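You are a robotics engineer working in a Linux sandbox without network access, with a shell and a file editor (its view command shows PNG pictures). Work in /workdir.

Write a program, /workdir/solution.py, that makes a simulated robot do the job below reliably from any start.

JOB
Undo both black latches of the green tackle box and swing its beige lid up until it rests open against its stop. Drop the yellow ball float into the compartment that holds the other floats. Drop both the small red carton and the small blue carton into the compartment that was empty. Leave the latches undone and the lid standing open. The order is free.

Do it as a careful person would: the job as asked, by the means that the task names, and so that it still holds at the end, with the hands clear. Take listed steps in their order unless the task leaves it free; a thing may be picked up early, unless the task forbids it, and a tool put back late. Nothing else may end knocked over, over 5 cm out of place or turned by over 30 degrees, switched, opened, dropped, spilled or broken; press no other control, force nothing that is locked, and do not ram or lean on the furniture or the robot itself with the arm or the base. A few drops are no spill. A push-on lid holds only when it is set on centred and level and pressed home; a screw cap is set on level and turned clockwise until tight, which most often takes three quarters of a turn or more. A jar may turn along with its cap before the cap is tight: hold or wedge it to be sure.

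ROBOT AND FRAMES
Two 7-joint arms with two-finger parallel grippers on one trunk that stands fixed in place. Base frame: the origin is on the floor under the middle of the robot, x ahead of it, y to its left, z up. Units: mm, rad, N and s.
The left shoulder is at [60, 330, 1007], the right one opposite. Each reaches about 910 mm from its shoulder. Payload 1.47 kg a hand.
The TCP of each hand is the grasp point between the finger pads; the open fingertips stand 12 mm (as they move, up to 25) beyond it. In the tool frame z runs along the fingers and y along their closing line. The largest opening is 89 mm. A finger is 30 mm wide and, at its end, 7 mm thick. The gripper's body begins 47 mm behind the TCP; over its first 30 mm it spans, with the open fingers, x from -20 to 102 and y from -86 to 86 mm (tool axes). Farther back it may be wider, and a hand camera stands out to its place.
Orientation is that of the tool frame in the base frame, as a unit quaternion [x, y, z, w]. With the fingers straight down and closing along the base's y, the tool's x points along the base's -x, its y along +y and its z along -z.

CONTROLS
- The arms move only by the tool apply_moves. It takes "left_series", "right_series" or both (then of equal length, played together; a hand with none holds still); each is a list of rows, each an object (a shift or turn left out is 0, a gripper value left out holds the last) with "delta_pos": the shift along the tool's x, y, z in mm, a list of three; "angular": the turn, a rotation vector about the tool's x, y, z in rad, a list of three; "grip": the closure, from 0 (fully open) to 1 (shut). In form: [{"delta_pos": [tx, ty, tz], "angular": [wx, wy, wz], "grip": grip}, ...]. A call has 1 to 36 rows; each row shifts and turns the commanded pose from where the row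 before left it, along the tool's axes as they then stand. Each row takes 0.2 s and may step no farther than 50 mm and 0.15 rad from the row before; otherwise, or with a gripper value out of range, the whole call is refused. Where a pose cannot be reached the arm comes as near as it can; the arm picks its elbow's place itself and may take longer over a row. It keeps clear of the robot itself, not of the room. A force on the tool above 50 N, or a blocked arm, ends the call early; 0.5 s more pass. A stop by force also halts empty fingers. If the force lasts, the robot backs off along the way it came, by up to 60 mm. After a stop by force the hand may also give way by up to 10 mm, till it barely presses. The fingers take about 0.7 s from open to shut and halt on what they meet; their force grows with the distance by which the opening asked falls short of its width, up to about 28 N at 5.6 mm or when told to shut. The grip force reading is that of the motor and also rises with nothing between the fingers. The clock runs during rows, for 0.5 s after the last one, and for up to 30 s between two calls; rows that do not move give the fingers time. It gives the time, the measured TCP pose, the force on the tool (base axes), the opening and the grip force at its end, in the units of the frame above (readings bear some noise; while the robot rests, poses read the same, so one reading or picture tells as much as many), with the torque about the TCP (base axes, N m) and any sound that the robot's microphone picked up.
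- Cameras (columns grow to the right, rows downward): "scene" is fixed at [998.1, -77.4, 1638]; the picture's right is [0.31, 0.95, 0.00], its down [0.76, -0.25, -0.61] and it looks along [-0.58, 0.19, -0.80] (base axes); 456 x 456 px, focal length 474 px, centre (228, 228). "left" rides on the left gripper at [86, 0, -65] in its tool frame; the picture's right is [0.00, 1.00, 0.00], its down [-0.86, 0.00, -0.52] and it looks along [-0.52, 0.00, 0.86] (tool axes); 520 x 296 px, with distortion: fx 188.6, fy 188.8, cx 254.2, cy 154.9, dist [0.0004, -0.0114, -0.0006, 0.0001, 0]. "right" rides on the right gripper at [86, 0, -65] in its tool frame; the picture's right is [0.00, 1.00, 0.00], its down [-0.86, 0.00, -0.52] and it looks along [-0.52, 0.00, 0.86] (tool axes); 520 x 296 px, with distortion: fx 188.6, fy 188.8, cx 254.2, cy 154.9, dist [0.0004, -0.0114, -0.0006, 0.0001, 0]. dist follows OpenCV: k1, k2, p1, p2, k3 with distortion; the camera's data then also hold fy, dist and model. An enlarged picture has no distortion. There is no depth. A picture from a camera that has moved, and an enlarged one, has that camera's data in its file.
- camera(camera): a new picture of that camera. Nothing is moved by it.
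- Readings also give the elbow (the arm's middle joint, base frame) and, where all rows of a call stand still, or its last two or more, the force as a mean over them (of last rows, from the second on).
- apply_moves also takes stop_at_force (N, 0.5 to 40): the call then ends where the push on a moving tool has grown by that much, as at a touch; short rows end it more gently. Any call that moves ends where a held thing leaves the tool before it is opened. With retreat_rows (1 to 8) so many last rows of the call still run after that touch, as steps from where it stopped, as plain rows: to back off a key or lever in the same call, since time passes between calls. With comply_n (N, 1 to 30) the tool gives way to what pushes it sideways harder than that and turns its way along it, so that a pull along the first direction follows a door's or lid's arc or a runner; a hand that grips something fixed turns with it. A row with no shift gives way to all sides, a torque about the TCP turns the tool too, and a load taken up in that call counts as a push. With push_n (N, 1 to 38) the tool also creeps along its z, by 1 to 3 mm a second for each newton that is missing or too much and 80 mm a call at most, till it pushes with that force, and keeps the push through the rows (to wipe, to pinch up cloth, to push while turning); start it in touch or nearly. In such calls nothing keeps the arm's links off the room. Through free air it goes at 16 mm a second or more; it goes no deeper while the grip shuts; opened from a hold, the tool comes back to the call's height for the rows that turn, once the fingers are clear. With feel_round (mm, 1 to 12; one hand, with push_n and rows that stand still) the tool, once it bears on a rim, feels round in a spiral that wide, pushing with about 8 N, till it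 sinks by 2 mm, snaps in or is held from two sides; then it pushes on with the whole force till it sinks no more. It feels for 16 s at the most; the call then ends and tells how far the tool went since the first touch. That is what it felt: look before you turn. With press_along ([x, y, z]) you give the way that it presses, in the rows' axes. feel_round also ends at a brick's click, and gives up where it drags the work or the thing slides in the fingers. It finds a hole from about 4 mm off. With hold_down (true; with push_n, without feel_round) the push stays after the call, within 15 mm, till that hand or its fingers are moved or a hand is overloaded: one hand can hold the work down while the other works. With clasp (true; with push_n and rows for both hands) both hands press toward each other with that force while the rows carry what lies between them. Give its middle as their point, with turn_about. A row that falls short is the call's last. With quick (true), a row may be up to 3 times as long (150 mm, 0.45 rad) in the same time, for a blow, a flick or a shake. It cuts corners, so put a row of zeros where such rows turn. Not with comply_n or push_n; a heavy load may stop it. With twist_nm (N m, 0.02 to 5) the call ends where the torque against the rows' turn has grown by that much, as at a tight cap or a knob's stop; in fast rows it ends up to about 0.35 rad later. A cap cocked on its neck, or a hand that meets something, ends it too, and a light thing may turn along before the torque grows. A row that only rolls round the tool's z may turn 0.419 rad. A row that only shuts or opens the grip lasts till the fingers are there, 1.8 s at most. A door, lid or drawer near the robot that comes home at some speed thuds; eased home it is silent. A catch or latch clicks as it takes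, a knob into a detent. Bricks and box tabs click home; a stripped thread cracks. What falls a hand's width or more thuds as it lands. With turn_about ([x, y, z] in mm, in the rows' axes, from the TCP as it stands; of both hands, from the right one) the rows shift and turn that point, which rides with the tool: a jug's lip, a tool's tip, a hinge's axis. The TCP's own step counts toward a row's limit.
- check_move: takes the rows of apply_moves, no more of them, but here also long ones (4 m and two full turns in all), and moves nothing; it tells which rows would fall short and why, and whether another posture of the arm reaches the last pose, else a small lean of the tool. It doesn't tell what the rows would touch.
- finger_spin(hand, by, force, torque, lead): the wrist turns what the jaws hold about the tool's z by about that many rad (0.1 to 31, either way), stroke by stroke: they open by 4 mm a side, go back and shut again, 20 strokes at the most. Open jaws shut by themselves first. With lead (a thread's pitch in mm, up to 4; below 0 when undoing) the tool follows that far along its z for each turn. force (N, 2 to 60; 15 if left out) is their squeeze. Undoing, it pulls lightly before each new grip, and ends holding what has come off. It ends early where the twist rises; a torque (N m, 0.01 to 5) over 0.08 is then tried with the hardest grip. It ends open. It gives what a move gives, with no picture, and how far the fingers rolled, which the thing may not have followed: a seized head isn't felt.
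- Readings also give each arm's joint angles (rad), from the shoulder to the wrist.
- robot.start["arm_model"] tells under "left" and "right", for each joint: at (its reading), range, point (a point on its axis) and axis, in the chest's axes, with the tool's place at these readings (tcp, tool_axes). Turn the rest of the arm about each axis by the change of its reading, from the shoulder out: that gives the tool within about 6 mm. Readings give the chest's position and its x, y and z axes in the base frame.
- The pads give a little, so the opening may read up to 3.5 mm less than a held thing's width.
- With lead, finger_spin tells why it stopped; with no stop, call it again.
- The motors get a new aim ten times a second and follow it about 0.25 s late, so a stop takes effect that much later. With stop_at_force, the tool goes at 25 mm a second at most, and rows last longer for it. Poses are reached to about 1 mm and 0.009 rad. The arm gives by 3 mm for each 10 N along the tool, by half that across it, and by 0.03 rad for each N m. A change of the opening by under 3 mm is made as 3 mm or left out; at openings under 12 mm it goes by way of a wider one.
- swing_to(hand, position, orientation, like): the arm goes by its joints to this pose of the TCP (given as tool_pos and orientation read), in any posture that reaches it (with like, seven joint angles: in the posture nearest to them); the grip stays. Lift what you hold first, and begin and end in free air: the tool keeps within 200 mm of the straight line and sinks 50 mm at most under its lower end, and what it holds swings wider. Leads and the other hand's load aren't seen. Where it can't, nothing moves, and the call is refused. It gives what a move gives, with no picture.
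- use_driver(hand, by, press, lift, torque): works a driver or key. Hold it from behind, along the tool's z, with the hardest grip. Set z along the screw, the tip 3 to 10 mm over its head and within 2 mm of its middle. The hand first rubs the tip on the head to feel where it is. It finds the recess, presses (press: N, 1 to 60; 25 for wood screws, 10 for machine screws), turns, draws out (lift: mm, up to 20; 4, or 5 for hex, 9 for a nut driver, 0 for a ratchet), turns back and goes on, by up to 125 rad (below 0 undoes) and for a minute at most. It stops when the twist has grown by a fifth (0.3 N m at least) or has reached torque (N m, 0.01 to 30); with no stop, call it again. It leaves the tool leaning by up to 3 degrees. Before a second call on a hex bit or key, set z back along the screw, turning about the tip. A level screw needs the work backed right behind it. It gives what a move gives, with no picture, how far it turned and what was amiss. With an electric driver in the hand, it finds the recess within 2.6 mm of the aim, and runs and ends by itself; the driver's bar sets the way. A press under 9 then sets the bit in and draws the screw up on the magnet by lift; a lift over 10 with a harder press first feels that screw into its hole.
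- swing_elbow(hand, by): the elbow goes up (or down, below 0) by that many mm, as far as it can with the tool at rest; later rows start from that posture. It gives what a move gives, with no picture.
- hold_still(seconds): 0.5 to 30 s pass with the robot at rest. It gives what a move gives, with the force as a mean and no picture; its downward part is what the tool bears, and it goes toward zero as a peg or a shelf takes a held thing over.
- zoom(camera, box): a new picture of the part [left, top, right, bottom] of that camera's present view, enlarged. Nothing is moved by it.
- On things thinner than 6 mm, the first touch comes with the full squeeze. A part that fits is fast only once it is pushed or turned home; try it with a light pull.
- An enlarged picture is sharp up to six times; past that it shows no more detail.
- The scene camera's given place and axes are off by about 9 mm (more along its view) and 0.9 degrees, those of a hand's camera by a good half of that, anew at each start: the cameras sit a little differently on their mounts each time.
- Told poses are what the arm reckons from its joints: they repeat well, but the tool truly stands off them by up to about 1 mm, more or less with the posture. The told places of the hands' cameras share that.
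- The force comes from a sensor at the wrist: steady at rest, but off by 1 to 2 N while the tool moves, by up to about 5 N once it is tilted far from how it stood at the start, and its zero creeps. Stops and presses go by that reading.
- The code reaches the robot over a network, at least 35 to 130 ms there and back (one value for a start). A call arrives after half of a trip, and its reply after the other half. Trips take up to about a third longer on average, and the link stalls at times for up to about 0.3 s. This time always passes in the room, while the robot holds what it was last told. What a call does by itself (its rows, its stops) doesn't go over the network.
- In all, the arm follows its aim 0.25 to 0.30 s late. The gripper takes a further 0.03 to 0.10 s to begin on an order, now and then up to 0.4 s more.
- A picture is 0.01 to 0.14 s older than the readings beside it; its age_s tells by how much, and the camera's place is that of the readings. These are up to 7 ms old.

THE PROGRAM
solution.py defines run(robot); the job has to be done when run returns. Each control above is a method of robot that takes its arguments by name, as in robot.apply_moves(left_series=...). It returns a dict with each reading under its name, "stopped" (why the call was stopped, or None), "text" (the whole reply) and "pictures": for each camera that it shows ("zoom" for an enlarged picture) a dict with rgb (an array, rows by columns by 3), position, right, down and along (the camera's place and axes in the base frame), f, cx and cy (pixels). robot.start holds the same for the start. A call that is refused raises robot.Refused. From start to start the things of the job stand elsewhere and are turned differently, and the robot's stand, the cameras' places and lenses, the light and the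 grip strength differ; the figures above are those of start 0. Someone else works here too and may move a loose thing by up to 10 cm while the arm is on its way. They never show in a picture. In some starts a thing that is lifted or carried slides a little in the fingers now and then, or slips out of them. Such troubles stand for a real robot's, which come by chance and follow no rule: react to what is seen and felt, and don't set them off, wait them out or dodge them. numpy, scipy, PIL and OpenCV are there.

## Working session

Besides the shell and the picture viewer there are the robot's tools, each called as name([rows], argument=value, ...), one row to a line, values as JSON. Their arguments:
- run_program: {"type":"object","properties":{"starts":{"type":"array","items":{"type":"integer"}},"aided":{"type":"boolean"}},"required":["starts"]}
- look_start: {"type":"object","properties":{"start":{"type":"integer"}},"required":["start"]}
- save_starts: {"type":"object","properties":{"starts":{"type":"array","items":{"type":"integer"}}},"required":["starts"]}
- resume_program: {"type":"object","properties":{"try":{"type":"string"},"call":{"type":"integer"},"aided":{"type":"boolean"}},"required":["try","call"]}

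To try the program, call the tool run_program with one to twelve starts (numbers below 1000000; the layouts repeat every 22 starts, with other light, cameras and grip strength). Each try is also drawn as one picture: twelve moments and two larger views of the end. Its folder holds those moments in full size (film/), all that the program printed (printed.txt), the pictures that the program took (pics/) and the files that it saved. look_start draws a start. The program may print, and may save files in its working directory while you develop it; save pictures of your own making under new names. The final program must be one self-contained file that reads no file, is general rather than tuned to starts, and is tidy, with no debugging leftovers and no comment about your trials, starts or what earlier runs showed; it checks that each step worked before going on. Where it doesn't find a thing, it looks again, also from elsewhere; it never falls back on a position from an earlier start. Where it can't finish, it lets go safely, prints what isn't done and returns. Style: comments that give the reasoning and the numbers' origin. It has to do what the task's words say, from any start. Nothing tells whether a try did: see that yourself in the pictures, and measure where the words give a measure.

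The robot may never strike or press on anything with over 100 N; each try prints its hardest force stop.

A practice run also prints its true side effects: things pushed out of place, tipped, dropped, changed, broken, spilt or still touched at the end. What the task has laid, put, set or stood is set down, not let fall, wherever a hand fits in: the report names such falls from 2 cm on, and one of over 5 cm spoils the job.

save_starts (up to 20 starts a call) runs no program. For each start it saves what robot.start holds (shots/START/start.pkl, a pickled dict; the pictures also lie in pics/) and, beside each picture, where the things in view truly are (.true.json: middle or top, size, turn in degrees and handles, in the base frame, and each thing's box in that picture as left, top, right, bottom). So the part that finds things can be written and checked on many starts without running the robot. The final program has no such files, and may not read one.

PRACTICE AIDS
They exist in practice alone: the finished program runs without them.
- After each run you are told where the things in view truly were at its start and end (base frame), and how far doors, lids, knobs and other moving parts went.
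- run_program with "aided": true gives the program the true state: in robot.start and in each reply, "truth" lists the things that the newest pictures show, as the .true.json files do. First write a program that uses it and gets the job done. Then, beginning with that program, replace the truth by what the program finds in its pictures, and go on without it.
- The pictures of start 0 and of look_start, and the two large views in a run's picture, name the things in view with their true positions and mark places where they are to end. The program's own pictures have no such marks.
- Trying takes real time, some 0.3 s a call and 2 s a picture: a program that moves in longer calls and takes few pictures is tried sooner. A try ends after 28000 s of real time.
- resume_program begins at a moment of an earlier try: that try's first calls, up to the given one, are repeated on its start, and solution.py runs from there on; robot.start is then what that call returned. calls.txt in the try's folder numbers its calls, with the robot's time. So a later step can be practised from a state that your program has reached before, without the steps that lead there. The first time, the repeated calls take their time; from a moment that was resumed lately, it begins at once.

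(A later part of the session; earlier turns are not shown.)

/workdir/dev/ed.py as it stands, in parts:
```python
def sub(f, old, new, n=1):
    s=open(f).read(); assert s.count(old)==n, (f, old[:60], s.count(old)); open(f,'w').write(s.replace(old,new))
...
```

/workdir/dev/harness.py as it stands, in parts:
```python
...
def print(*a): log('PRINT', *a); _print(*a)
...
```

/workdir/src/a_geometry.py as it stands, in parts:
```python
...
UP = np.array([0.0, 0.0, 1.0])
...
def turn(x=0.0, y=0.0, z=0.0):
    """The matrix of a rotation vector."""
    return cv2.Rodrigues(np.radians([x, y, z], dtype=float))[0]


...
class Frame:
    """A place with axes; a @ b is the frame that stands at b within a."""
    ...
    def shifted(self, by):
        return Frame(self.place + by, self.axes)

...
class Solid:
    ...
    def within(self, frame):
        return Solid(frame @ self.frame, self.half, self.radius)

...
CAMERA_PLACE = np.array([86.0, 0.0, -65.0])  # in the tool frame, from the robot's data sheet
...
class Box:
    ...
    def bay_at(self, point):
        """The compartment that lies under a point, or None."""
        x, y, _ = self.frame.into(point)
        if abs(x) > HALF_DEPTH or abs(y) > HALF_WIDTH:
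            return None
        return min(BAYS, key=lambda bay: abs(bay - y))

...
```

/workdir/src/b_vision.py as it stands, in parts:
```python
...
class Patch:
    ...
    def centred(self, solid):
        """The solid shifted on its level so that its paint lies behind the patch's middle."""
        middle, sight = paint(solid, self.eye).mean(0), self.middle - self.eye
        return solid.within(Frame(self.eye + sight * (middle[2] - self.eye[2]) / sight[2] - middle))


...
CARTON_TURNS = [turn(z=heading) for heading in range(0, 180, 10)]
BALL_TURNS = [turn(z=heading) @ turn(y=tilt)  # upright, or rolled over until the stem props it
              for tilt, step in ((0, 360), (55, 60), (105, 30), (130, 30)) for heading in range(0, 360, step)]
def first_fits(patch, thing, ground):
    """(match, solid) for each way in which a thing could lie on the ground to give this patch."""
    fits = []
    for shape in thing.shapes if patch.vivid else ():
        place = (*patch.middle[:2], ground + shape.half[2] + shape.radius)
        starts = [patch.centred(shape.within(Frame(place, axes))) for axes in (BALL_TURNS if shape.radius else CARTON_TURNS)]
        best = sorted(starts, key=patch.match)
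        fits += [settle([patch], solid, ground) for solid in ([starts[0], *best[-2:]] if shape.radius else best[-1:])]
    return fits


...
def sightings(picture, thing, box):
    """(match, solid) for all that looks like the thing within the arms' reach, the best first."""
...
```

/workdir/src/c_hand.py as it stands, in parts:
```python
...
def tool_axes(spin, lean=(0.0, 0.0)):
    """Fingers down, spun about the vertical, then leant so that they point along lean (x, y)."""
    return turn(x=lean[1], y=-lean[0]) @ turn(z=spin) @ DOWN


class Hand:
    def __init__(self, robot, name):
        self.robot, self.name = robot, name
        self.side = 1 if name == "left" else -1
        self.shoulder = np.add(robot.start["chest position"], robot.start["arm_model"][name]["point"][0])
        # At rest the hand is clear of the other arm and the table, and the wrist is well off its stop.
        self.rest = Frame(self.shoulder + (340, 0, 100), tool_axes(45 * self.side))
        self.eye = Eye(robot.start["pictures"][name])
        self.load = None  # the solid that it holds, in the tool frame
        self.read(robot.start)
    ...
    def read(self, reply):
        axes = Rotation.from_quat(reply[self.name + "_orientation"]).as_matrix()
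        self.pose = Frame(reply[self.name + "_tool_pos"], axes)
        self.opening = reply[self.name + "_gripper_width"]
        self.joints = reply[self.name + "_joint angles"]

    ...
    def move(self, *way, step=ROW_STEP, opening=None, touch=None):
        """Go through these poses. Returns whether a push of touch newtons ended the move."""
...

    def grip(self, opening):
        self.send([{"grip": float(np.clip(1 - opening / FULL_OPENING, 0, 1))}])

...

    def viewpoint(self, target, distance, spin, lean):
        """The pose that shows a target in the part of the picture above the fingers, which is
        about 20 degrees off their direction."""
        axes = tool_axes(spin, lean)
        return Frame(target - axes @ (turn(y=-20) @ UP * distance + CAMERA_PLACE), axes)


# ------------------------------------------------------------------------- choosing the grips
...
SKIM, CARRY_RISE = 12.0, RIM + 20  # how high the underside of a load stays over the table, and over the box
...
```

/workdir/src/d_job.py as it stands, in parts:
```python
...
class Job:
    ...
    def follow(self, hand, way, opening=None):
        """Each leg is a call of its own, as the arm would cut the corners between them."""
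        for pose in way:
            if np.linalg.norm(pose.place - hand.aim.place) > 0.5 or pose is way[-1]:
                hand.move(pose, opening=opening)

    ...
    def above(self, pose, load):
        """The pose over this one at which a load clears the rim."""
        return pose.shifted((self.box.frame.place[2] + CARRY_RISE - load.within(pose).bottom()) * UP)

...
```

```bash
cd /workdir && sed -n 1,300p src/d_job.py
```

```text
# ------------------------------------------------------------------------------------- the job

HOLD_DOWN = 30.0  # the box slides at under 3 N, a latch takes up to ten times that
LATCH_UNDONE = 60.0  # a latch clears the lid from about 20 degrees on
LID_OPEN = LID_STOP - 8  # a picture gives the lid's angle to about 4 degrees
TRIES = 6
CLOSE_VIEWS = ((0, 3, 0), (80, 0, 0), (0, -14, -22), (170, 0, 0), (0, 25, 0))  # spin, lean outward and aside


def standing(solid):
    """A ball, to a hand that comes from above, is a round-topped post with a stem."""
    if not solid.radius:
        return [solid]
    return [Solid(Frame(solid.frame.place - 10 * UP), (0, 0, 10), solid.radius + 0.5), stem_of(solid)]


class Job:
    def __init__(self, robot):
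        self.robot = robot
        self.hands = {1: Hand(robot, "left"), -1: Hand(robot, "right")}
        self.scene_eye = Eye(robot.start["pictures"]["scene"])
        self.box = None
        self.things = [Thing("yellow float", yellow, BALL), Thing("blue carton", carton_blue, CARTON),
                       Thing("red carton", carton_red, CARTON)]
        self.bays = {}  # the compartment that each thing is to go into

    # ---- getting about

    def space(self, but=None):
        solids = self.box.float_solids() + [thing.solid for thing in self.things if thing is not but and thing.solid]
        return Space(self.box.frame, self.box.solids() + [part for solid in solids for part in standing(solid)])

    def first_clear(self, hand, ways, opening=None):
        """The first of these ways that is in reach and leaves 12 mm of room, or as much as its ends do."""
        space, points = self.space(), np.concatenate([hand.points(opening), hand.points()])
        for way in ways:
            gaps = space.gap(np.array([pose.out(points) for pose in hand.steps(way, 12, 6)]))
            if gaps.min() > min(12, gaps[0], gaps[-1]) - 1.5 and hand.reaches(*way):
                return way
        return None

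    def route(self, hand, goal, opening=None):
        """The lowest way to a pose that is clear and in reach, or None."""
        def aloft(pose, height, limit):
            x, y, z = self.box.frame.into(pose.place)
            return Frame(self.box.frame.out((min(x, limit), y, max(z, height))), pose.axes)

        # If the straight way is blocked: higher, and drawn back from the open lid.
        detours = [[aloft(hand.aim, height, np.inf), aloft(hand.aim, height, limit),
                    aloft(goal, height, limit), aloft(goal, height, np.inf), goal]
                   for height in (0, 150, 220, 300) for limit in (np.inf, -20, -80)]
        return self.first_clear(hand, [[goal]] + detours, opening)

    def follow(self, hand, way, opening=None):
        """Each leg is a call of its own, as the arm would cut the corners between them."""
        for pose in way:
            if np.linalg.norm(pose.place - hand.aim.place) > 0.5 or pose is way[-1]:
                hand.move(pose, opening=opening)

    def travel(self, hand, goal, opening=None):
        way = self.route(hand, goal, opening)
        if way is None:
            raise Trouble(f"the {hand.name} hand has no clear way")
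        self.follow(hand, way, opening)

    def park(self, hand):
        if np.linalg.norm(hand.pose.place - hand.rest.place) > 20:
            self.travel(hand, hand.rest)
            hand.unfold()

    def look(self, hand, target, distance, spin=0.0, lean=(0.0, 0.0), opening=FULL_OPENING, others=()):
        """A picture of a target, leaning farther out if the view asked for is out of reach."""
        space = self.space()
        spin = hand.side * max(hand.side * (spin + self.box.frame.heading()), hand.least_spin(target) + 15)
        for more in (0, 8, 16, 24, 32):
            pose = hand.viewpoint(target, distance, spin, lean + more * hand.outward(target))
            if hand.may_reach(pose.place, pose.axes) and space.gap(pose.out(hand.points(opening))) > 12:
                way = self.route(hand, pose, opening)
                if way is not None:
                    self.follow(hand, way, opening)
                    return hand.photo(others)
        raise Trouble(f"the {hand.name} hand cannot get a view")

    def near_hand(self, point):
        """The hand on a point's side, ready for work, with the other one out of the way."""
        side = 1 if point[1] > 0 else -1
        self.park(self.hands[-side])
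        if self.hands[side].is_twisted():
            self.park(self.hands[side])
        return self.hands[side]

    # ---- finding the box

    def find_box(self):
        """Find the shut box roughly from afar, then calibrate both hand cameras on its lid."""
        pictures = [Picture(self.robot.start["pictures"][hand.name], hand.eye, hand.solids()[:10])
                    for hand in self.hands.values()]
        for ahead in (460, 540, 380):
            frame = search_box(pictures, range(660, 881, 20), False)  # any height of a work table
            for hand in self.hands.values():
                hand.unfold()
            if frame is not None:
                self.box = Box(frame)
                views = [picture for hand in self.hands.values() for picture in self.lid_views(hand)]
                frame = search_box(views, frame.place[2] + np.arange(-60, 61, 10), False)
                if frame is not None and self.calibrate(views, frame):
                    for picture in pictures + views:
                        self.note_things(picture, self.things)
                    return
            for hand in self.hands.values():
                hand.move(Frame((ahead, 180 * hand.side, hand.rest.place[2]), DOWN))
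            pictures = [hand.photo() for hand in self.hands.values()]
        raise Trouble("the tackle box was not found")

    def lid_views(self, hand):
        """Three views with the hand spun and leant differently: fewer leave the height open."""
        self.park(self.hands[-hand.side])
        target = self.box.frame.out((-10, 0, LID_TOP))
        return [self.look(hand, target, distance, spin * hand.side, (ahead, aside * hand.side))
                for distance, spin, ahead, aside in ((270, 0, 25, 0), (310, 75, -9, -34), (300, 170, 42, 0))]

    def calibrate(self, views, guess):
        frame = fit_box(views, guess, False, calibrate=True)
        eyes = [hand.eye for hand in self.hands.values()]
        # Mounts are off by about 6 mm each way; four times that means that edges were mistaken.
        good = frame is not None and all(np.abs(eye.mount[:3]).max() < 24 for eye in eyes)
        for eye in eyes:
            if good:
                eye.doubt = 3.0
            else:
                eye.mount = np.zeros(6)
        if good:
            self.box.frame = frame
        return good

    def move_box(self, frame):
        """Note a new place of the box and of what lies in it."""
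        shift = frame @ self.box.frame.inverse()
        for thing in self.things:
            if thing.solid and self.box.bay_at(thing.solid.frame.place) is not None:
                thing.solid = thing.solid.within(shift)
        self.box.frame = frame

    def measure_box(self, picture):
        """Bring the box's place, lid and latches up to date. Returns whether it was seen."""
        box = self.box
        was_open = box.lid > 45
        for is_open, anew in product((was_open, not was_open), (False, True)):
            guess = search_box([picture], [box.frame.place[2]], is_open) if anew else box.frame
            frame = guess and fit_box([picture], guess, is_open)
            if frame:
                self.move_box(frame)
                box.lid = lid_angle(picture, box) if is_open else 0.0
                box.latches = {side: latch_angle(picture, box, side) for side in box.latches}
                return True
        return False

    def inspect_box(self, hand, aside=0.0, opening=FULL_OPENING, others=()):
        """Look at the box from the front, which shows the latches and the lid, shut or open."""
        for distance, lean in ((280, 18), (360, 8), (340, 30)):
            target = self.box.frame.out((-25, aside, RIM))
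            if self.measure_box(self.look(hand, target, distance, 0, lean * hand.outward(target), opening, others)):
                return
        raise Trouble("the tackle box is no longer to be seen")

    # ---- opening the box

    def open_box(self):
        box = self.box
        self.inspect_box(self.near_hand(box.frame.place))
        for _ in range(TRIES + 4):
            shut = [side for side, angle in box.latches.items() if angle < LATCH_UNDONE]
            try:
                if box.lid > 80:
                    self.push_lid()
                    if box.lid > LID_OPEN:
                        return
                elif shut and box.lid < 5:
                    self.undo_latch(shut[0])
                else:
                    self.raise_lid()
            except Trouble as trouble:
                print(f"trying again, since {trouble}")
                self.inspect_box(self.near_hand(box.frame.place))
        raise Trouble("the box would not open")

    def undo_latch(self, side):
        """The far hand pins the box down by its lid while the near hand pulls the latch off."""
        hook, holder = self.hands[side], self.hands[-side]
        self.park(hook)
        # Shut fingertips press behind the latch; the hand leans back to its own side to leave room.
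        axes = self.box.frame.axes @ tool_axes(-200 * side, (14, 38 * side))
        press = Frame(self.box.frame.out((30, side * (LATCH_Y - 40), LID_TOP + 5)), axes).backed(tip_length(0))
        self.travel(holder, press.shifted(50 * UP), opening=0)
        try:
            holder.move(press.shifted(10 * UP))
            if not holder.move(press.shifted(-10 * UP), touch=TOUCH):
                raise Trouble("the lid was not under the hand")
            holder.send([{}] * 6, push_n=HOLD_DOWN, hold_down=True, press_along=(axes.T @ -UP).tolist())
            holder.aim = holder.pose
            for pull in range(3):
                self.inspect_box(hook, 50 * side, 0, holder.solids())
                if self.box.latches[side] >= LATCH_UNDONE or pull == 2:
                    break
                self.pull_latch(hook, side, lower=0.7 * pull)
        finally:
            holder.move(holder.aim.shifted(70 * UP))  # up to 30 of that only takes the push off
        self.park(holder)
        self.inspect_box(hook)

    def pull_latch(self, hand, side, lower):
        """Drag the shut fingertips over the lid against the latch's cap, then fold it down."""
        axes = self.box.frame.axes @ tool_axes(0, (15, 0))

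        def corner_at(x, z):  # the tips' lowest corner, 15 to the side of their middle
            point = self.box.frame.out((x, side * LATCH_Y, z))
            return Frame(point - 15 * axes[:, 0], axes).backed(tip_length(0))

        self.travel(hand, corner_at(-60, LID_TOP + 30), opening=0)
        try:
            hand.move(corner_at(-60, LID_TOP + 7))
            if not hand.move(corner_at(-60, LID_TOP - 10), touch=2.0):
                raise Trouble("the lid was not under the hand")
            # The cap stands only 5 above the lid, so the height is taken from the touch.
            lid = LID_TOP + hand.pose.place[2] - corner_at(-60, LID_TOP).place[2]
            height = lid + 0.5 - lower
            hand.move(corner_at(-64, height), corner_at(-113, height), step=4, touch=38)
            if hand.pose.place[0] < corner_at(-108, height).place[0]:
                hand.move(corner_at(-128, lid - 16), step=4, touch=10)  # the cap's edge at its stop
        finally:
            hand.move(hand.aim.shifted(60 * UP))

    def raise_lid(self):
        """Pinch the lid's tab by its sides, on which it can pivot, and carry it round the hinge."""
        box = self.box
        hand = self.near_hand(box.frame.place)

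        def pinch(angle):
            # The pads stay within about 45 degrees of the tab, else their corners meet the lid.
            axes = box.frame.axes @ tool_axes(0, (45 - 0.3 * max(0, angle - 60), 0))
            # The arc shrinks by 2.5: too wide an arc would lift the light box and let it slide.
            reach = TAB_REACH - 2.5 * (angle - start) / 90
            return Frame(box.hinge(angle).out((-reach, 0, 5)), axes).backed(tip_length(TAB_WIDTH))

        start, upright = box.lid, LID_STOP - 7  # past its balance, short of the stop, where the box would tip
        arc = [pinch(angle) for angle in np.linspace(start, upright, 22)]
        self.travel(hand, arc[0].backed(45), opening=TAB_WIDTH + 18)
        if not hand.reaches(*arc[::3]):
            raise Trouble("the lid's arc is out of reach")
        try:
            hand.move(arc[0].backed(25))
            if hand.move(arc[0], touch=TOUCH):
                raise Trouble("the fingers met something beside the tab")
            hand.grip(TAB_WIDTH - 4)
            if abs(hand.opening - TAB_WIDTH) > 2.5:
                raise Trouble("the tab was missed")
            box.lid = upright
            hand.move(*arc[1:], touch=25)
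        finally:
            hand.grip(TAB_WIDTH + 18)
            hand.move(hand.aim.backed(60))
        self.inspect_box(hand)

    def push_lid(self):
        """Ease the upright lid against its stop with the shut fingertips."""
        box = self.box
        hand = self.near_hand(box.frame.place)
        axes = box.frame.axes @ tool_axes(0, (45, 0))

        def corner_at(angle):  # the tips' foremost corner on the lid's inner face
            return Frame(box.hinge(angle).out((-150, 0, 0)) + 15 * axes[:, 0], axes).backed(tip_length(0))

        ready = corner_at(box.lid - 12)
        self.travel(hand, ready, opening=0)
        hand.move(corner_at(LID_STOP + 1.2), touch=10)  # 3 mm more cover the error of the box's place
        box.lid = LID_STOP
        hand.move(ready, step=8)
        self.inspect_box(hand)

    # ---- sorting the things in

    def read_bays(self):
        """Tell the floats' compartment and the empty one."""
        hand = self.near_hand(self.box.frame.place)
        for aside in (0, 40, -40):
            picture = self.look(hand, self.box.frame.out((0, aside, 20)), 280, 0, (4, 0))
            self.move_box(fit_box([picture], self.box.frame, True) or self.box.frame)
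            contents = {bay: bay_contents(picture, self.box, bay) for bay in BAYS}
            with_floats = max(BAYS, key=lambda bay: len(contents[bay][0]))
            empty, next_emptiest, _ = sorted(BAYS, key=lambda bay: contents[bay][1])
            # A few sinkers already cover a tenth of a floor.
            if contents[with_floats][0] and contents[empty][1] < 0.4 * contents[next_emptiest][1]:
                self.box.floats = [solid.within(self.box.frame.inverse())
                                   for floats, _ in contents.values() for solid in floats]
                self.bays = {thing: with_floats if thing.shapes is BALL else empty for thing in self.things}
                return
        raise Trouble("the compartments could not be told apart")

    def note_things(self, picture, things):
        """Keep track of things that a picture shows by the way. Nobody moves one by over 100 mm."""
```

```bash
cd /workdir && sed -n 301,600p src/d_job.py
```

```text
        for thing in things:
            for match, solid in [] if self.is_stowed(thing) else sightings(picture, thing, self.box)[:1]:
                if match > thing.match or (match > SURE and apart(solid, thing.solid) < 140):
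                    thing.solid, thing.match = solid, match

    def leads(self, thing):
        """Places worth a close look: where it was last seen, then what wider looks turn up."""
        if thing.solid:
            yield thing.solid.frame.place
        spots = [self.box.frame.out((x, y, 0)) for x, y in ((-70, 0), (-50, -300), (-50, 300), (40, -420), (40, 420))]
        last = thing.solid.frame.place if thing.solid else spots[0]
        for spot in sorted(spots, key=lambda spot: np.linalg.norm(spot - last)):
            try:
                picture = self.look(self.near_hand(spot), spot, 360)
            except Trouble:
                continue
            yield from (solid.frame.place for _, solid in sightings(picture, thing, self.box)[:2])
        for hand in self.hands.values():
            self.park(hand)
        picture = Picture(self.robot.camera(camera="scene")["pictures"]["scene"], self.scene_eye)
        yield from (solid.frame.place for _, solid in sightings(picture, thing, self.box)[:2])

    def close_fits(self, thing, place, hand):
        """Look at a place from side after side. Yields (views, match, solid) as views show the thing."""
        pictures = []
        for spin, outward, aside in CLOSE_VIEWS:
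            hand = hand or self.near_hand(place)
            try:
                lean = outward * hand.outward(place) + (0, aside * hand.side)
                picture = self.look(hand, place, 240, spin * hand.side, lean)
            except Trouble:
                hand = None
                continue
            self.note_things(picture, [other for other in self.things if other is not thing])
            seen = sightings(picture, thing, self.box)
            if seen:
                _, solid = max(seen, key=lambda fit: fit[0] - np.linalg.norm(fit[1].frame.place - place) / 1500)
                aimed_at, place = place, solid.frame.place
                pictures.append(picture)
                if np.linalg.norm(place - aimed_at) > 70:  # seen too slantwise to go by this view alone
                    hand = None
                else:
                    yield len(pictures), *fit_thing(pictures[-3:], thing, place, self.box)
            elif not pictures and thing.shapes is CARTON and picture.sees(place, self.box.solids()):
                return  # a float may be there all the same, with its white half to the camera

    def locate(self, thing, hand=None):
        """Measure how a thing lies now.

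        One clear view will do for a thing that lies flat, or is where it belongs. One that has been
        handled may lean on something, which only views from several sides can tell.
        """
        for place in self.leads(thing):
            accepted = None
            for views, match, solid in self.close_fits(thing, place, hand):
                plain = match > SURE and (thing.match > 0 or self.box.bay_at(solid.frame.place) == self.bays[thing])
                if plain or (views > 1 and match > LIKELY):
                    accepted = solid, match
                if plain or (views > 2 and accepted):
                    break
            if accepted:
                thing.solid, thing.match = accepted
                return
            hand = None
        thing.match = 0.0  # its last known place is still kept clear
        raise Trouble(f"the {thing.name} was not found")

    def is_stowed(self, thing):
        return thing.match > 0 and self.box.bay_at(thing.solid.frame.place) == self.bays.get(thing, "unknown")

    def stow(self, thing):
        hand = None
        for _ in range(TRIES):
            self.locate(thing, hand)
            if self.is_stowed(thing):
                return
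            hand, grasp = self.choose_grasp(thing)
            thing.match = 0.0
            try:
                self.pick(hand, thing, grasp)
                self.put(hand, thing, grasp)
            except Trouble as trouble:
                print(f"trying the {thing.name} again, since {trouble}")
                self.park(hand)
                hand = None
        self.locate(thing, hand)

    def above(self, pose, load):
        """The pose over this one at which a load clears the rim."""
        return pose.shifted((self.box.frame.place[2] + CARRY_RISE - load.within(pose).bottom()) * UP)

    def choose_landing(self, hand, thing, load, width, space, before=()):
        bay = self.bays[thing]
        more = any(self.bays[other] == bay and not self.is_stowed(other) for other in self.things if other is not thing)
        for pose in islice(landings(hand, load, width, self.box, bay, space, more), 4):
            if hand.reaches(*before, self.above(pose, load), pose):
                return pose
        return None

    def choose_grasp(self, thing):
        """A hand and a grip with which the thing can be both picked up and set down."""
        space = self.space(but=thing)
        near = 1 if thing.solid.frame.place[1] > 0 else -1
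        for hand in (self.hands[near], self.hands[-near]):
            self.park(self.hands[-hand.side])
            for grasp in islice(grasps(hand, thing.solid, self.box, space), 12):
                way = [grasp.ready, grasp.pose, *grasp.way_out]
                load = thing.solid.within(grasp.pose.inverse())
                if hand.reaches(*way) and self.choose_landing(hand, thing, load, grasp.width, space, way):
                    return hand, grasp
        raise Trouble(f"no grip on the {thing.name} is clear and in reach")

    def look_again(self, hand, thing):
        """Check that nobody has moved a thing. Returns the little that this nearer view corrects.

        If it has been found again where it seemed to be missing, only the hand's shadow hides it.
        """
        correction = refit(hand.photo(), thing, self.box)
        if correction is None and all(apart(thing.solid, solid) > 12 for solid in thing.missed):
            thing.missed.append(thing.solid)
            raise Trouble("it no longer lies where it was seen")
        return np.zeros(3) if correction is None else correction

    def pick(self, hand, thing, grasp):
        self.travel(hand, grasp.ready, opening=grasp.opening)
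        correction = self.look_again(hand, thing)
        grasp.shift(correction)
        thing.solid = thing.solid.within(Frame(correction))
        try:
            hand.move(grasp.pose.backed(45))
            hand.move(grasp.pose, touch=TOUCH)
            if np.linalg.norm(hand.pose.place - grasp.pose.place) > 7:  # the tips were to go 10 past its middle
                raise Trouble("the fingers met something on the way down")
            self.look_again(hand, thing)
            hand.grip(grasp.width - SQUEEZE)
            if not hand.pinches(grasp.width):
                hand.grip(grasp.opening)
                raise Trouble("the grip missed it")
        except Trouble:
            hand.move(grasp.ready)
            raise
        hand.load = thing.solid.within(hand.pose.inverse())

    def put(self, hand, thing, grasp):
        """Set the thing that the hand holds down in its compartment or, failing that, put it back."""
        thing.solid = None
        try:
            self.carry_in(hand, thing, grasp)
        except Trouble as trouble:
            if not isinstance(trouble, Dropped):
                self.take_back(hand, grasp)
            raise
        finally:
            self.release(hand, thing, max(grasp.width, hand.opening) + RELEASE)

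    def low_way(self, hand, grasp):
        """A way close over the table to the middle of the box's nearer end, and up there, or None.

        What slips out on this way neither falls far nor lands near the table's front edge.
        """
        frame, place = self.box.frame, hand.load.within(grasp.pose).frame.place
        if self.box.bay_at(place) is not None:
            return None
        x, y, _ = frame.into(place)
        start = [*grasp.way_out[:-1], Frame((*grasp.way_out[-1].place[:2], grasp.pose.place[2] + SKIM), grasp.pose.axes)]
        ways = []
        for margin, round_corner in product((45, 60, 80), (False, True)):
            aside = np.sign(y) * (HALF_WIDTH + margin) - y
            gate = grasp.pose.shifted(frame.axes @ (-x, aside, SKIM))
            corner = [start[-1].shifted(frame.axes @ (0, aside, 0))] if round_corner else []
            ways.append([*start, *corner, gate, self.above(gate, hand.load)])
        return self.first_clear(hand, ways)

    def carry_in(self, hand, thing, grasp):
        grasp.way_out = self.low_way(hand, grasp) or grasp.way_out
        self.follow(hand, grasp.way_out)
        landing, inspected = None, False
        for _ in range(TRIES):
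            if not hand.pinches(grasp.width):
                raise Dropped("it is no longer between the fingers")
            # The thing may have slid in the fingers, and someone may have moved the box.
            picture = hand.photo()
            match, load = fit_load(picture, thing, hand.pose, hand.load)
            if match < SURE:
                load = hand.load
            changed = landing is None or apart(load, hand.load) > 5
            if not changed and not inspected and box_has_moved(picture, self.box):
                self.inspect_box(hand, opening=None)
                changed = inspected = True
            if changed:
                hand.load = load
                landing = self.choose_landing(hand, thing, load, max(grasp.width, hand.opening), self.space())
                if landing is None:
                    break
                self.travel(hand, self.above(landing, load))
            elif self.lower(hand, landing):
                return
            else:
                hand.move(self.above(landing, hand.load))
                landing = None
        raise Trouble("it could not be set down in the box")

    def take_back(self, hand, grasp):
        """Lower a load to where it came from or, if there is no way there, straight down."""
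        way = self.route(hand, grasp.way_out[-1])
        if way is None:
            down = [hand.aim.shifted((grasp.pose.place[2] - hand.aim.place[2]) * UP)]
        else:
            self.follow(hand, way)
            down = grasp.way_out[-2::-1] + [grasp.pose]
        for pose in down:
            if hand.move(pose, touch=TOUCH):
                return

    def lower(self, hand, landing):
        """Returns whether the load got down to the floor, or within 15 mm of it."""
        hand.move(landing, touch=TOUCH)
        fall = hand.load.within(hand.pose).bottom() - self.box.frame.place[2] - FLOOR
        return fall < 15 or np.linalg.norm(hand.pose.place - landing.place) < 3

    def release(self, hand, thing, opening):
        """Open, note where the thing should now lie, and rise over the rim."""
        load, hand.load = hand.load.within(hand.pose), None
        x, y, _ = load.frame.place
        height = self.box.ground_at(load.frame.place) + load.half[2] + load.radius
        thing.solid = Solid(level(x, y, height, load.frame.heading()), load.half, load.radius)
        hand.grip(opening)
        lowest = hand.pose.out(hand.points(opening))[:, 2].min()
        hand.move(hand.aim.shifted(max(0, self.box.frame.place[2] + CARRY_RISE - lowest) * UP), step=25)

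    # ---- the whole

    def do(self):
        self.find_box()
        self.open_box()
        self.read_bays()
        for _ in range(2):
            for thing in self.things:
                try:
                    if not self.is_stowed(thing):
                        self.stow(thing)
                except Trouble as trouble:
                    print(f"going on, though {trouble}")
            self.review()
            if not self.undone():
                return
            if self.box.lid <= LID_OPEN:
                self.open_box()

    def review(self):
        """A last look at the box and, one by one, at whatever that does not show in its place."""
        hand = self.near_hand(self.box.frame.place)
        self.inspect_box(hand)
        picture = self.look(hand, self.box.frame.out((0, -50, 20)), 280, 0, (4, 0))
        for thing in filter(self.is_stowed, self.things):
            if not any(self.box.bay_at(solid.frame.place) == self.bays[thing] for _, solid in sightings(picture, thing, self.box)):
                with suppress(Trouble):
                    self.locate(thing)

    def undone(self):
        if self.box is None:
            return ["everything"]
        steps = [(f"undoing the {self.hands[side].name} latch", angle >= LATCH_UNDONE)
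                 for side, angle in self.box.latches.items()]
        steps += [("opening the lid", self.box.lid > LID_OPEN)]
        steps += [(f"putting in the {thing.name}", self.is_stowed(thing)) for thing in self.things]
        return [name for name, done in steps if not done]

    def withdraw(self):
        """Take the hands clear; each step has already let go of what it held."""
        for hand in self.hands.values() if self.box else ():
            with suppress(Trouble, self.robot.Refused):
                if self.route(hand, hand.rest) is None:
                    hand.move(hand.aim.backed(80))
                self.park(hand)


def run(robot):
    job = Job(robot)
    try:
        job.do()
    except (Trouble, robot.Refused) as trouble:
        print(f"giving up, since {trouble}")
    job.withdraw()
    undone = job.undone()
    print("not done: " + ", ".join(undone) if undone else "all done")
```

```bash
cd /workdir && awk 'length > 120 {print FILENAME": "FNR": "length": "$0}' src/*.py; cat dev/build.sh; cat dev/ed.py; python3 - <<'E'
import ast,re,glob
src="".join(open(f).read()+"\n\n" for f in sorted(glob.glob('src/*.py')))
t=ast.parse(src)
defs=set()
for n in ast.walk(t):
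    if isinstance(n,(ast.FunctionDef,ast.ClassDef)): defs.add(n.name)
    if isinstance(n,ast.Name) and isinstance(n.ctx,ast.Store): defs.add(n.id)
    if isinstance(n,ast.alias): defs.add(n.asname or n.name)
    if isinstance(n,ast.Attribute) and isinstance(n.ctx,ast.Store): defs.add(n.attr)
    if isinstance(n,ast.arg): defs.add(n.arg)
loads=set()
for n in ast.walk(t):
    if isinstance(n,ast.Name) and isinstance(n.ctx,ast.Load): loads.add(n.id)
    if isinstance(n,ast.Attribute) and isinstance(n.ctx,ast.Load): loads.add(n.attr)
print(sorted(defs-loads))
# per function unused locals/args
for f in ast.walk(t):
    if isinstance(f,ast.FunctionDef):
        st={n.id for n in ast.walk(f) if isinstance(n,ast.Name) and isinstance(n.ctx,ast.Store)}|{a.arg for a in f.args.args}
        ld={n.id for n in ast.walk(f) if isinstance(n,ast.Name) and isinstance(n.ctx,ast.Load)}
        u=st-ld-{'_'}
        if u: print(f.name,u)
E
```

```text
src/b_vision.py: 417: 125:         starts = [patch.centred(shape.within(Frame(place, axes))) for axes in (BALL_TURNS if shape.radius else CARTON_TURNS)]
src/d_job.py: 465: 121:         start = [*grasp.way_out[:-1], Frame((*grasp.way_out[-1].place[:2], grasp.pose.place[2] + SKIM), grasp.pose.axes)]
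src/d_job.py: 556: 131:             if not any(self.box.bay_at(solid.frame.place) == self.bays[thing] for _, solid in sightings(picture, thing, self.box)):
#!/bin/sh
# build.sh [final]
cd /workdir
if [ "$1" = final ]; then cat src/*.py > solution.py; else cat src/*.py dev/harness.py $1 > solution.py; fi
python3 -c "import ast;ast.parse(open('solution.py').read())" && wc -l solution.py
def sub(f, old, new, n=1):
    s=open(f).read(); assert s.count(old)==n, (f, old[:60], s.count(old)); open(f,'w').write(s.replace(old,new))
def between(f, a, b, new):
    s=open(f).read(); i=s.index(a); j=s.index(b,i) if b else len(s); open(f,'w').write(s[:i]+new+s[j:])
A,B,C,D=['/workdir/src/'+x for x in ('a_geometry.py','b_vision.py','c_hand.py','d_job.py')]
H='/workdir/dev/harness.py'
['_', '__init__', '__matmul__', 'run']
viewpoint {'self'}
follow {'self'}
```

```bash
cd /workdir; cat dev/sum.py
```

```text
import sys,re,glob
for d in sorted(sum((glob.glob(f'/workdir/runs/{a}_*') for a in sys.argv[1:]),[])):
    L=open(d+'/log.txt').read().split('\n')
    g=lambda k:[l for l in L if k in l]
    box=[re.search(r'\[ *([\d.-]+) +([\d.-]+)',l).groups() for l in g('BOX True')]
    lid=[l for i,l in enumerate(L) if ' 21 [' in l and 'w 60' in l or ' 21 [' in l and 'w 59' in l]
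    print('==',d.split('/')[-1],L[-2][:12],'box',box[:1],box[-1:],'pulls',len(g('>> pull_latch')),'raise',len(g('>> raise')),'push',len(g('>> push_lid')),'picks',len(g('>> pick')),'boxfalse',len(g('BOX False')),'chk',len(g('CHECK '))-len(g('BOXCHECK')),'moved',len(g('BOXCHECK True')),'/',len(g('BOXCHECK')),[re.search(r'F \[.*?\]',l).group() for l in lid])
    print('    bays',[l.split()[4] for l in g(' BAY ')],'loc',[re.search(r'\] ([01]\.\d\d)',l).group(1) for l in g('LOCATED')],'load',[l.split()[3] for l in g(' LOAD ')])
    for l in g('PRINT'):
        if 'all done' not in l: print('   ',l[:200])
    if g('Traceback'): print('\n'.join(L[-6:]))
```

```bash
cd /workdir && python3 - <<'E'
exec(open('/workdir/dev/ed.py').read())
sub(B,'''    fits = []
    for shape in thing.shapes if patch.vivid else ():
        place = (*patch.middle[:2], ground + shape.half[2] + shape.radius)
        starts = [patch.centred(shape.within(Frame(place, axes))) for axes in (BALL_TURNS if shape.radius else CARTON_TURNS)]
''','''    fits = []
    for shape in thing.shapes if patch.vivid else ():
        place = (*patch.middle[:2], ground + shape.half[2] + shape.radius)
        turns = BALL_TURNS if shape.radius else CARTON_TURNS
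        starts = [patch.centred(shape.within(Frame(place, axes))) for axes in turns]
''')
sub(D,'''        start = [*grasp.way_out[:-1], Frame((*grasp.way_out[-1].place[:2], grasp.pose.place[2] + SKIM), grasp.pose.axes)]
''','''        lifted = Frame((*grasp.way_out[-1].place[:2], grasp.pose.place[2] + SKIM), grasp.pose.axes)
''')
sub(D,'''            corner = [start[-1].shifted(frame.axes @ (0, aside, 0))] if round_corner else []
            ways.append([*start, *corner, gate, self.above(gate, hand.load)])
''','''            corner = [lifted.shifted(frame.axes @ (0, aside, 0))] if round_corner else []
            ways.append([*grasp.way_out[:-1], lifted, *corner, gate, self.above(gate, hand.load)])
''')
sub(D,'''            if not any(self.box.bay_at(solid.frame.place) == self.bays[thing] for _, solid in sightings(picture, thing, self.box)):
''','''            seen_in = [self.box.bay_at(solid.frame.place) for _, solid in sightings(picture, thing, self.box)]
            if self.bays[thing] not in seen_in:
''')
sub(C,'''    def viewpoint(self, target, distance, spin, lean):
        """The pose that shows a target in the part of the picture above the fingers, which is
        about 20 degrees off their direction."""
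        axes = tool_axes(spin, lean)
        return Frame(target - axes @ (turn(y=-20) @ UP * distance + CAMERA_PLACE), axes)

''','')
sub(C,'''class Hand:
''','''def viewpoint(target, distance, spin, lean):
    """The pose that shows a target in the part of the hand camera's picture above the fingers,
    which is about 20 degrees off their direction."""
    axes = tool_axes(spin, lean)
    return Frame(target - axes @ (turn(y=-20) @ UP * distance + CAMERA_PLACE), axes)


class Hand:
''')
sub(D,'pose = hand.viewpoint(','pose = viewpoint(')
sub(D,'''    def follow(self, hand, way, opening=None):
        """Each leg is a call of its own, as the arm would cut the corners between them."""
        for pose in way:
            if np.linalg.norm(pose.place - hand.aim.place) > 0.5 or pose is way[-1]:
                hand.move(pose, opening=opening)

''','')
sub(C,'''    def grip(self, opening):
''','''    def follow(self, way, opening=None):
        """Each leg is a call of its own, as the arm would cut the corners between them."""
        for pose in way:
            if np.linalg.norm(pose.place - self.aim.place) > 0.5 or pose is way[-1]:
                self.move(pose, opening=opening)

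    def grip(self, opening):
''')
s=open(D).read()
s=s.replace('self.follow(hand, ','hand.follow(')
open(D,'w').write(s)
E
grep -n "follow\|viewpoint" src/*.py dev/*.py | head -20; grep -n -B3 -A6 "choosing the grips" src/c_hand.py; dev/build.sh; cat dev/harness.py | head -150
```

```text
src/b_vision.py:103:    """A two-dimensional array of points; rows follow x."""
src/c_hand.py:19:def viewpoint(target, distance, spin, lean):
src/c_hand.py:145:    def follow(self, way, opening=None):
src/c_hand.py:256:    With leave_room the load goes to the far end, since another is to follow.
src/d_job.py:58:        hand.follow(way, opening)
src/d_job.py:70:            pose = viewpoint(target, distance, spin, lean + more * hand.outward(target))
src/d_job.py:74:                    hand.follow(way, opening)
src/d_job.py:470:        hand.follow(grasp.way_out)
src/d_job.py:503:            hand.follow(way)
161-        return Picture(data, self.eye, fingers + list(others))
162-
163-
164:# ------------------------------------------------------------------------- choosing the grips
165-
166-ROOMY, TIGHT = 8.0, 2.0  # clearances: places are known to about 2 mm, so 8 is as good as any
167-RELEASE = 8.0  # how far the fingers open to let go
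168-SKIM, CARRY_RISE = 12.0, RIM + 20  # how high the underside of a load stays over the table, and over the box
169-
170-
1708 solution.py


# ===== practice harness (never part of the final file) =====
import pickle, traceback, time
np.set_printoptions(precision=1, suppress=True, linewidth=200)
LOG = open('log.txt', 'w'); STATE = {'truth': {}, 't': 0, 'pics': [], 'n': 0}
def log(*a):
    LOG.write('%5.0f #%d ' % (STATE['t'], STATE['n']) + ' '.join(str(x) for x in a) + '\n'); LOG.flush()
class Spy:
    def __init__(s, r): s._r = r; s.start = r.start; s.Refused = r.Refused
    def __getattr__(s, k):
        f = getattr(s._r, k)
        def g(**kw):
            STATE['n'] += 1
            r = f(**kw); STATE['t'] = r.get('time_s') or STATE['t']
            if r.get('truth'):
                STATE['truth'] = r['truth']
            if k == 'apply_moves':
                h = 'left' if 'left_series' in kw else 'right'
                extra = [l[:110] for l in r['text'].split('\n') if not l.startswith(('left', 'right', 'chest', 'time'))]
                log('  mv', h[0], len(kw[h + '_series']), r[h + '_tool_pos'], 'F', r[h + '_wrist_force'], 'w', r[h + '_gripper_width'], r[h + '_grip_force'], 'q', np.array(r[h + '_joint angles'][:3]), extra or '')
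            if k == 'check_move' and 'every row is in' not in r['text']: log('  CHECK', r['text'][:200])
            return r
        return g
def tr(name): return [t for t in STATE['truth'] if t['name'] == name]
NAMES = {'yellow float': 'fishing float', 'blue carton': 'carton of swivels', 'red carton': 'carton of snaps'}
def err(thing, solid):
    c = tr(NAMES.get(thing.name, 'fishing float'))
    if not c or solid is None: return '?'
    t = min(c, key=lambda t: np.linalg.norm(solid.frame.place - t['centre']))
    return 'err %s yaw %.0f tilt %s' % (solid.frame.place - t['centre'] + (0, 0, 3 * (solid.radius > 0)), 0 if solid.radius else (solid.frame.heading() - t['yaw'] + 90) % 180 - 90, (round(solid.tilt()), t.get('tilt')))
def wrap(owner, name, after=None, before=None):
    f = owner[name] if isinstance(owner, dict) else getattr(owner, name)
    def g(*a, **k):
        if before: before(*a, **k)
        r = f(*a, **k)
        if after: after(r, *a, **k)
        return r
    if isinstance(owner, dict): owner[name] = g
    else: setattr(owner, name, g)
def _box(r, job, pic):
    b = job.box; T = {t['name']: t for t in STATE['truth']}
    log('BOX', r, b.frame.place, '%.1f' % b.frame.heading(), 'lid', b.lid, 'latch', [int(v) for v in b.latches.values()], '| true', [T[k].get('now') for k in ('tackle box lid', 'left tackle box latch', 'right tackle box latch') if k in T],
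        'hinge err', b.hinge(0).place - T['tackle box lid']['pivot'] if 'tackle box lid' in T else '')
wrap(Job, 'measure_box', _box)
wrap(Job, 'calibrate', lambda r, j, v, g: log('CAL', r, g.place, j.box.frame.place, [h.eye.mount for h in j.hands.values()]))
wrap(globals(), 'bay_contents', lambda r, p, b, bay: log('BAY', bay, '%.3f' % r[1], [err(Thing('', 0, 0), s) for s in r[0]]))
wrap(globals(), 'sightings', lambda r, p, t, b: r and log('  seen', t.name, [('%.2f' % m, s.frame.place.round().tolist(), int(s.half[2])) for m, s in r], err(t, r[0][1])))
wrap(Job, 'locate', lambda r, j, t, *a: log('LOCATED', t.name, t.solid.frame.place, '%.2f' % t.match, err(t, t.solid), 'bay', j.box.bay_at(t.solid.frame.place)))
wrap(Job, 'choose_grasp', lambda r, j, t: log('GRASP', r[0].name, r[1].pose.place, r[0].attitude(r[1].pose.axes), r[1].width, r[1].opening, len(r[1].way_out)))
wrap(Job, 'choose_landing', lambda r, j, h, t, load, *a: log('LANDING', r and (j.box.frame.into(load.within(r).frame.place), h.attitude(r.axes))))
wrap(globals(), 'fit_load', lambda r, p, t, pose, load: log('LOAD %.2f' % r[0], r[1].frame.place - load.frame.place, 'apart %.1f' % apart(r[1], load), err(t, r[1].within(pose))))
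wrap(globals(), 'refit', lambda r, p, t, b: log('PRE', r, err(t, t.solid)))
wrap(globals(), 'fit_thing', lambda r, p, t, *a: len(p) > 1 and log('  JOINT', len(p), '%.2f' % r[0], r[1] and (r[1].half.tolist(), round(r[1].tilt())), err(t, r[1])))
wrap(Job, 'low_way', lambda r, *a: log('LOW', r and len(r)))
for n in ('undo_latch', 'pull_latch', 'raise_lid', 'push_lid', 'review', 'take_back', 'read_bays', 'stow', 'pick', 'put', 'lower', 'release'):
    wrap(Job, n, before=lambda *a, n=n, **k: log('>>', n))
wrap(globals(), 'box_has_moved', lambda r, *a: log('BOXCHECK', r))
def _keep(r, hand, *a):
    STATE['pics'].append(dict(n=STATE['n'], hand=hand.name, rgb=(r.rgb * r.eye.white).round().astype(np.uint8), told=(r.told.place, r.told.axes), focal=r.focal, centre=r.centre, dist=r.dist,
                              pose=(hand.pose.place, hand.pose.axes), opening=hand.opening, mount=r.eye.mount.copy(), white=r.eye.white, truth=STATE['truth'],
                              box=JOB[0].box and (JOB[0].box.frame.place, JOB[0].box.frame.axes, JOB[0].box.lid, dict(JOB[0].box.latches)),
                              floats=JOB[0].box and [(s.frame.place, s.frame.axes) for s in JOB[0].box.floats]))
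wrap(Hand, 'photo', _keep)
JOB = []
wrap(Job, '__init__', lambda r, j, robot: JOB.append(j))
_print = print
def print(*a): log('PRINT', *a); _print(*a)
_run = run
def run(robot):
    STATE['truth'] = robot.start.get('truth') or []
    try: _run(Spy(robot))
    except BaseException: log(traceback.format_exc()); _print(traceback.format_exc()[-600:])
    pickle.dump(STATE['pics'], open('pics.pkl', 'wb'))
```

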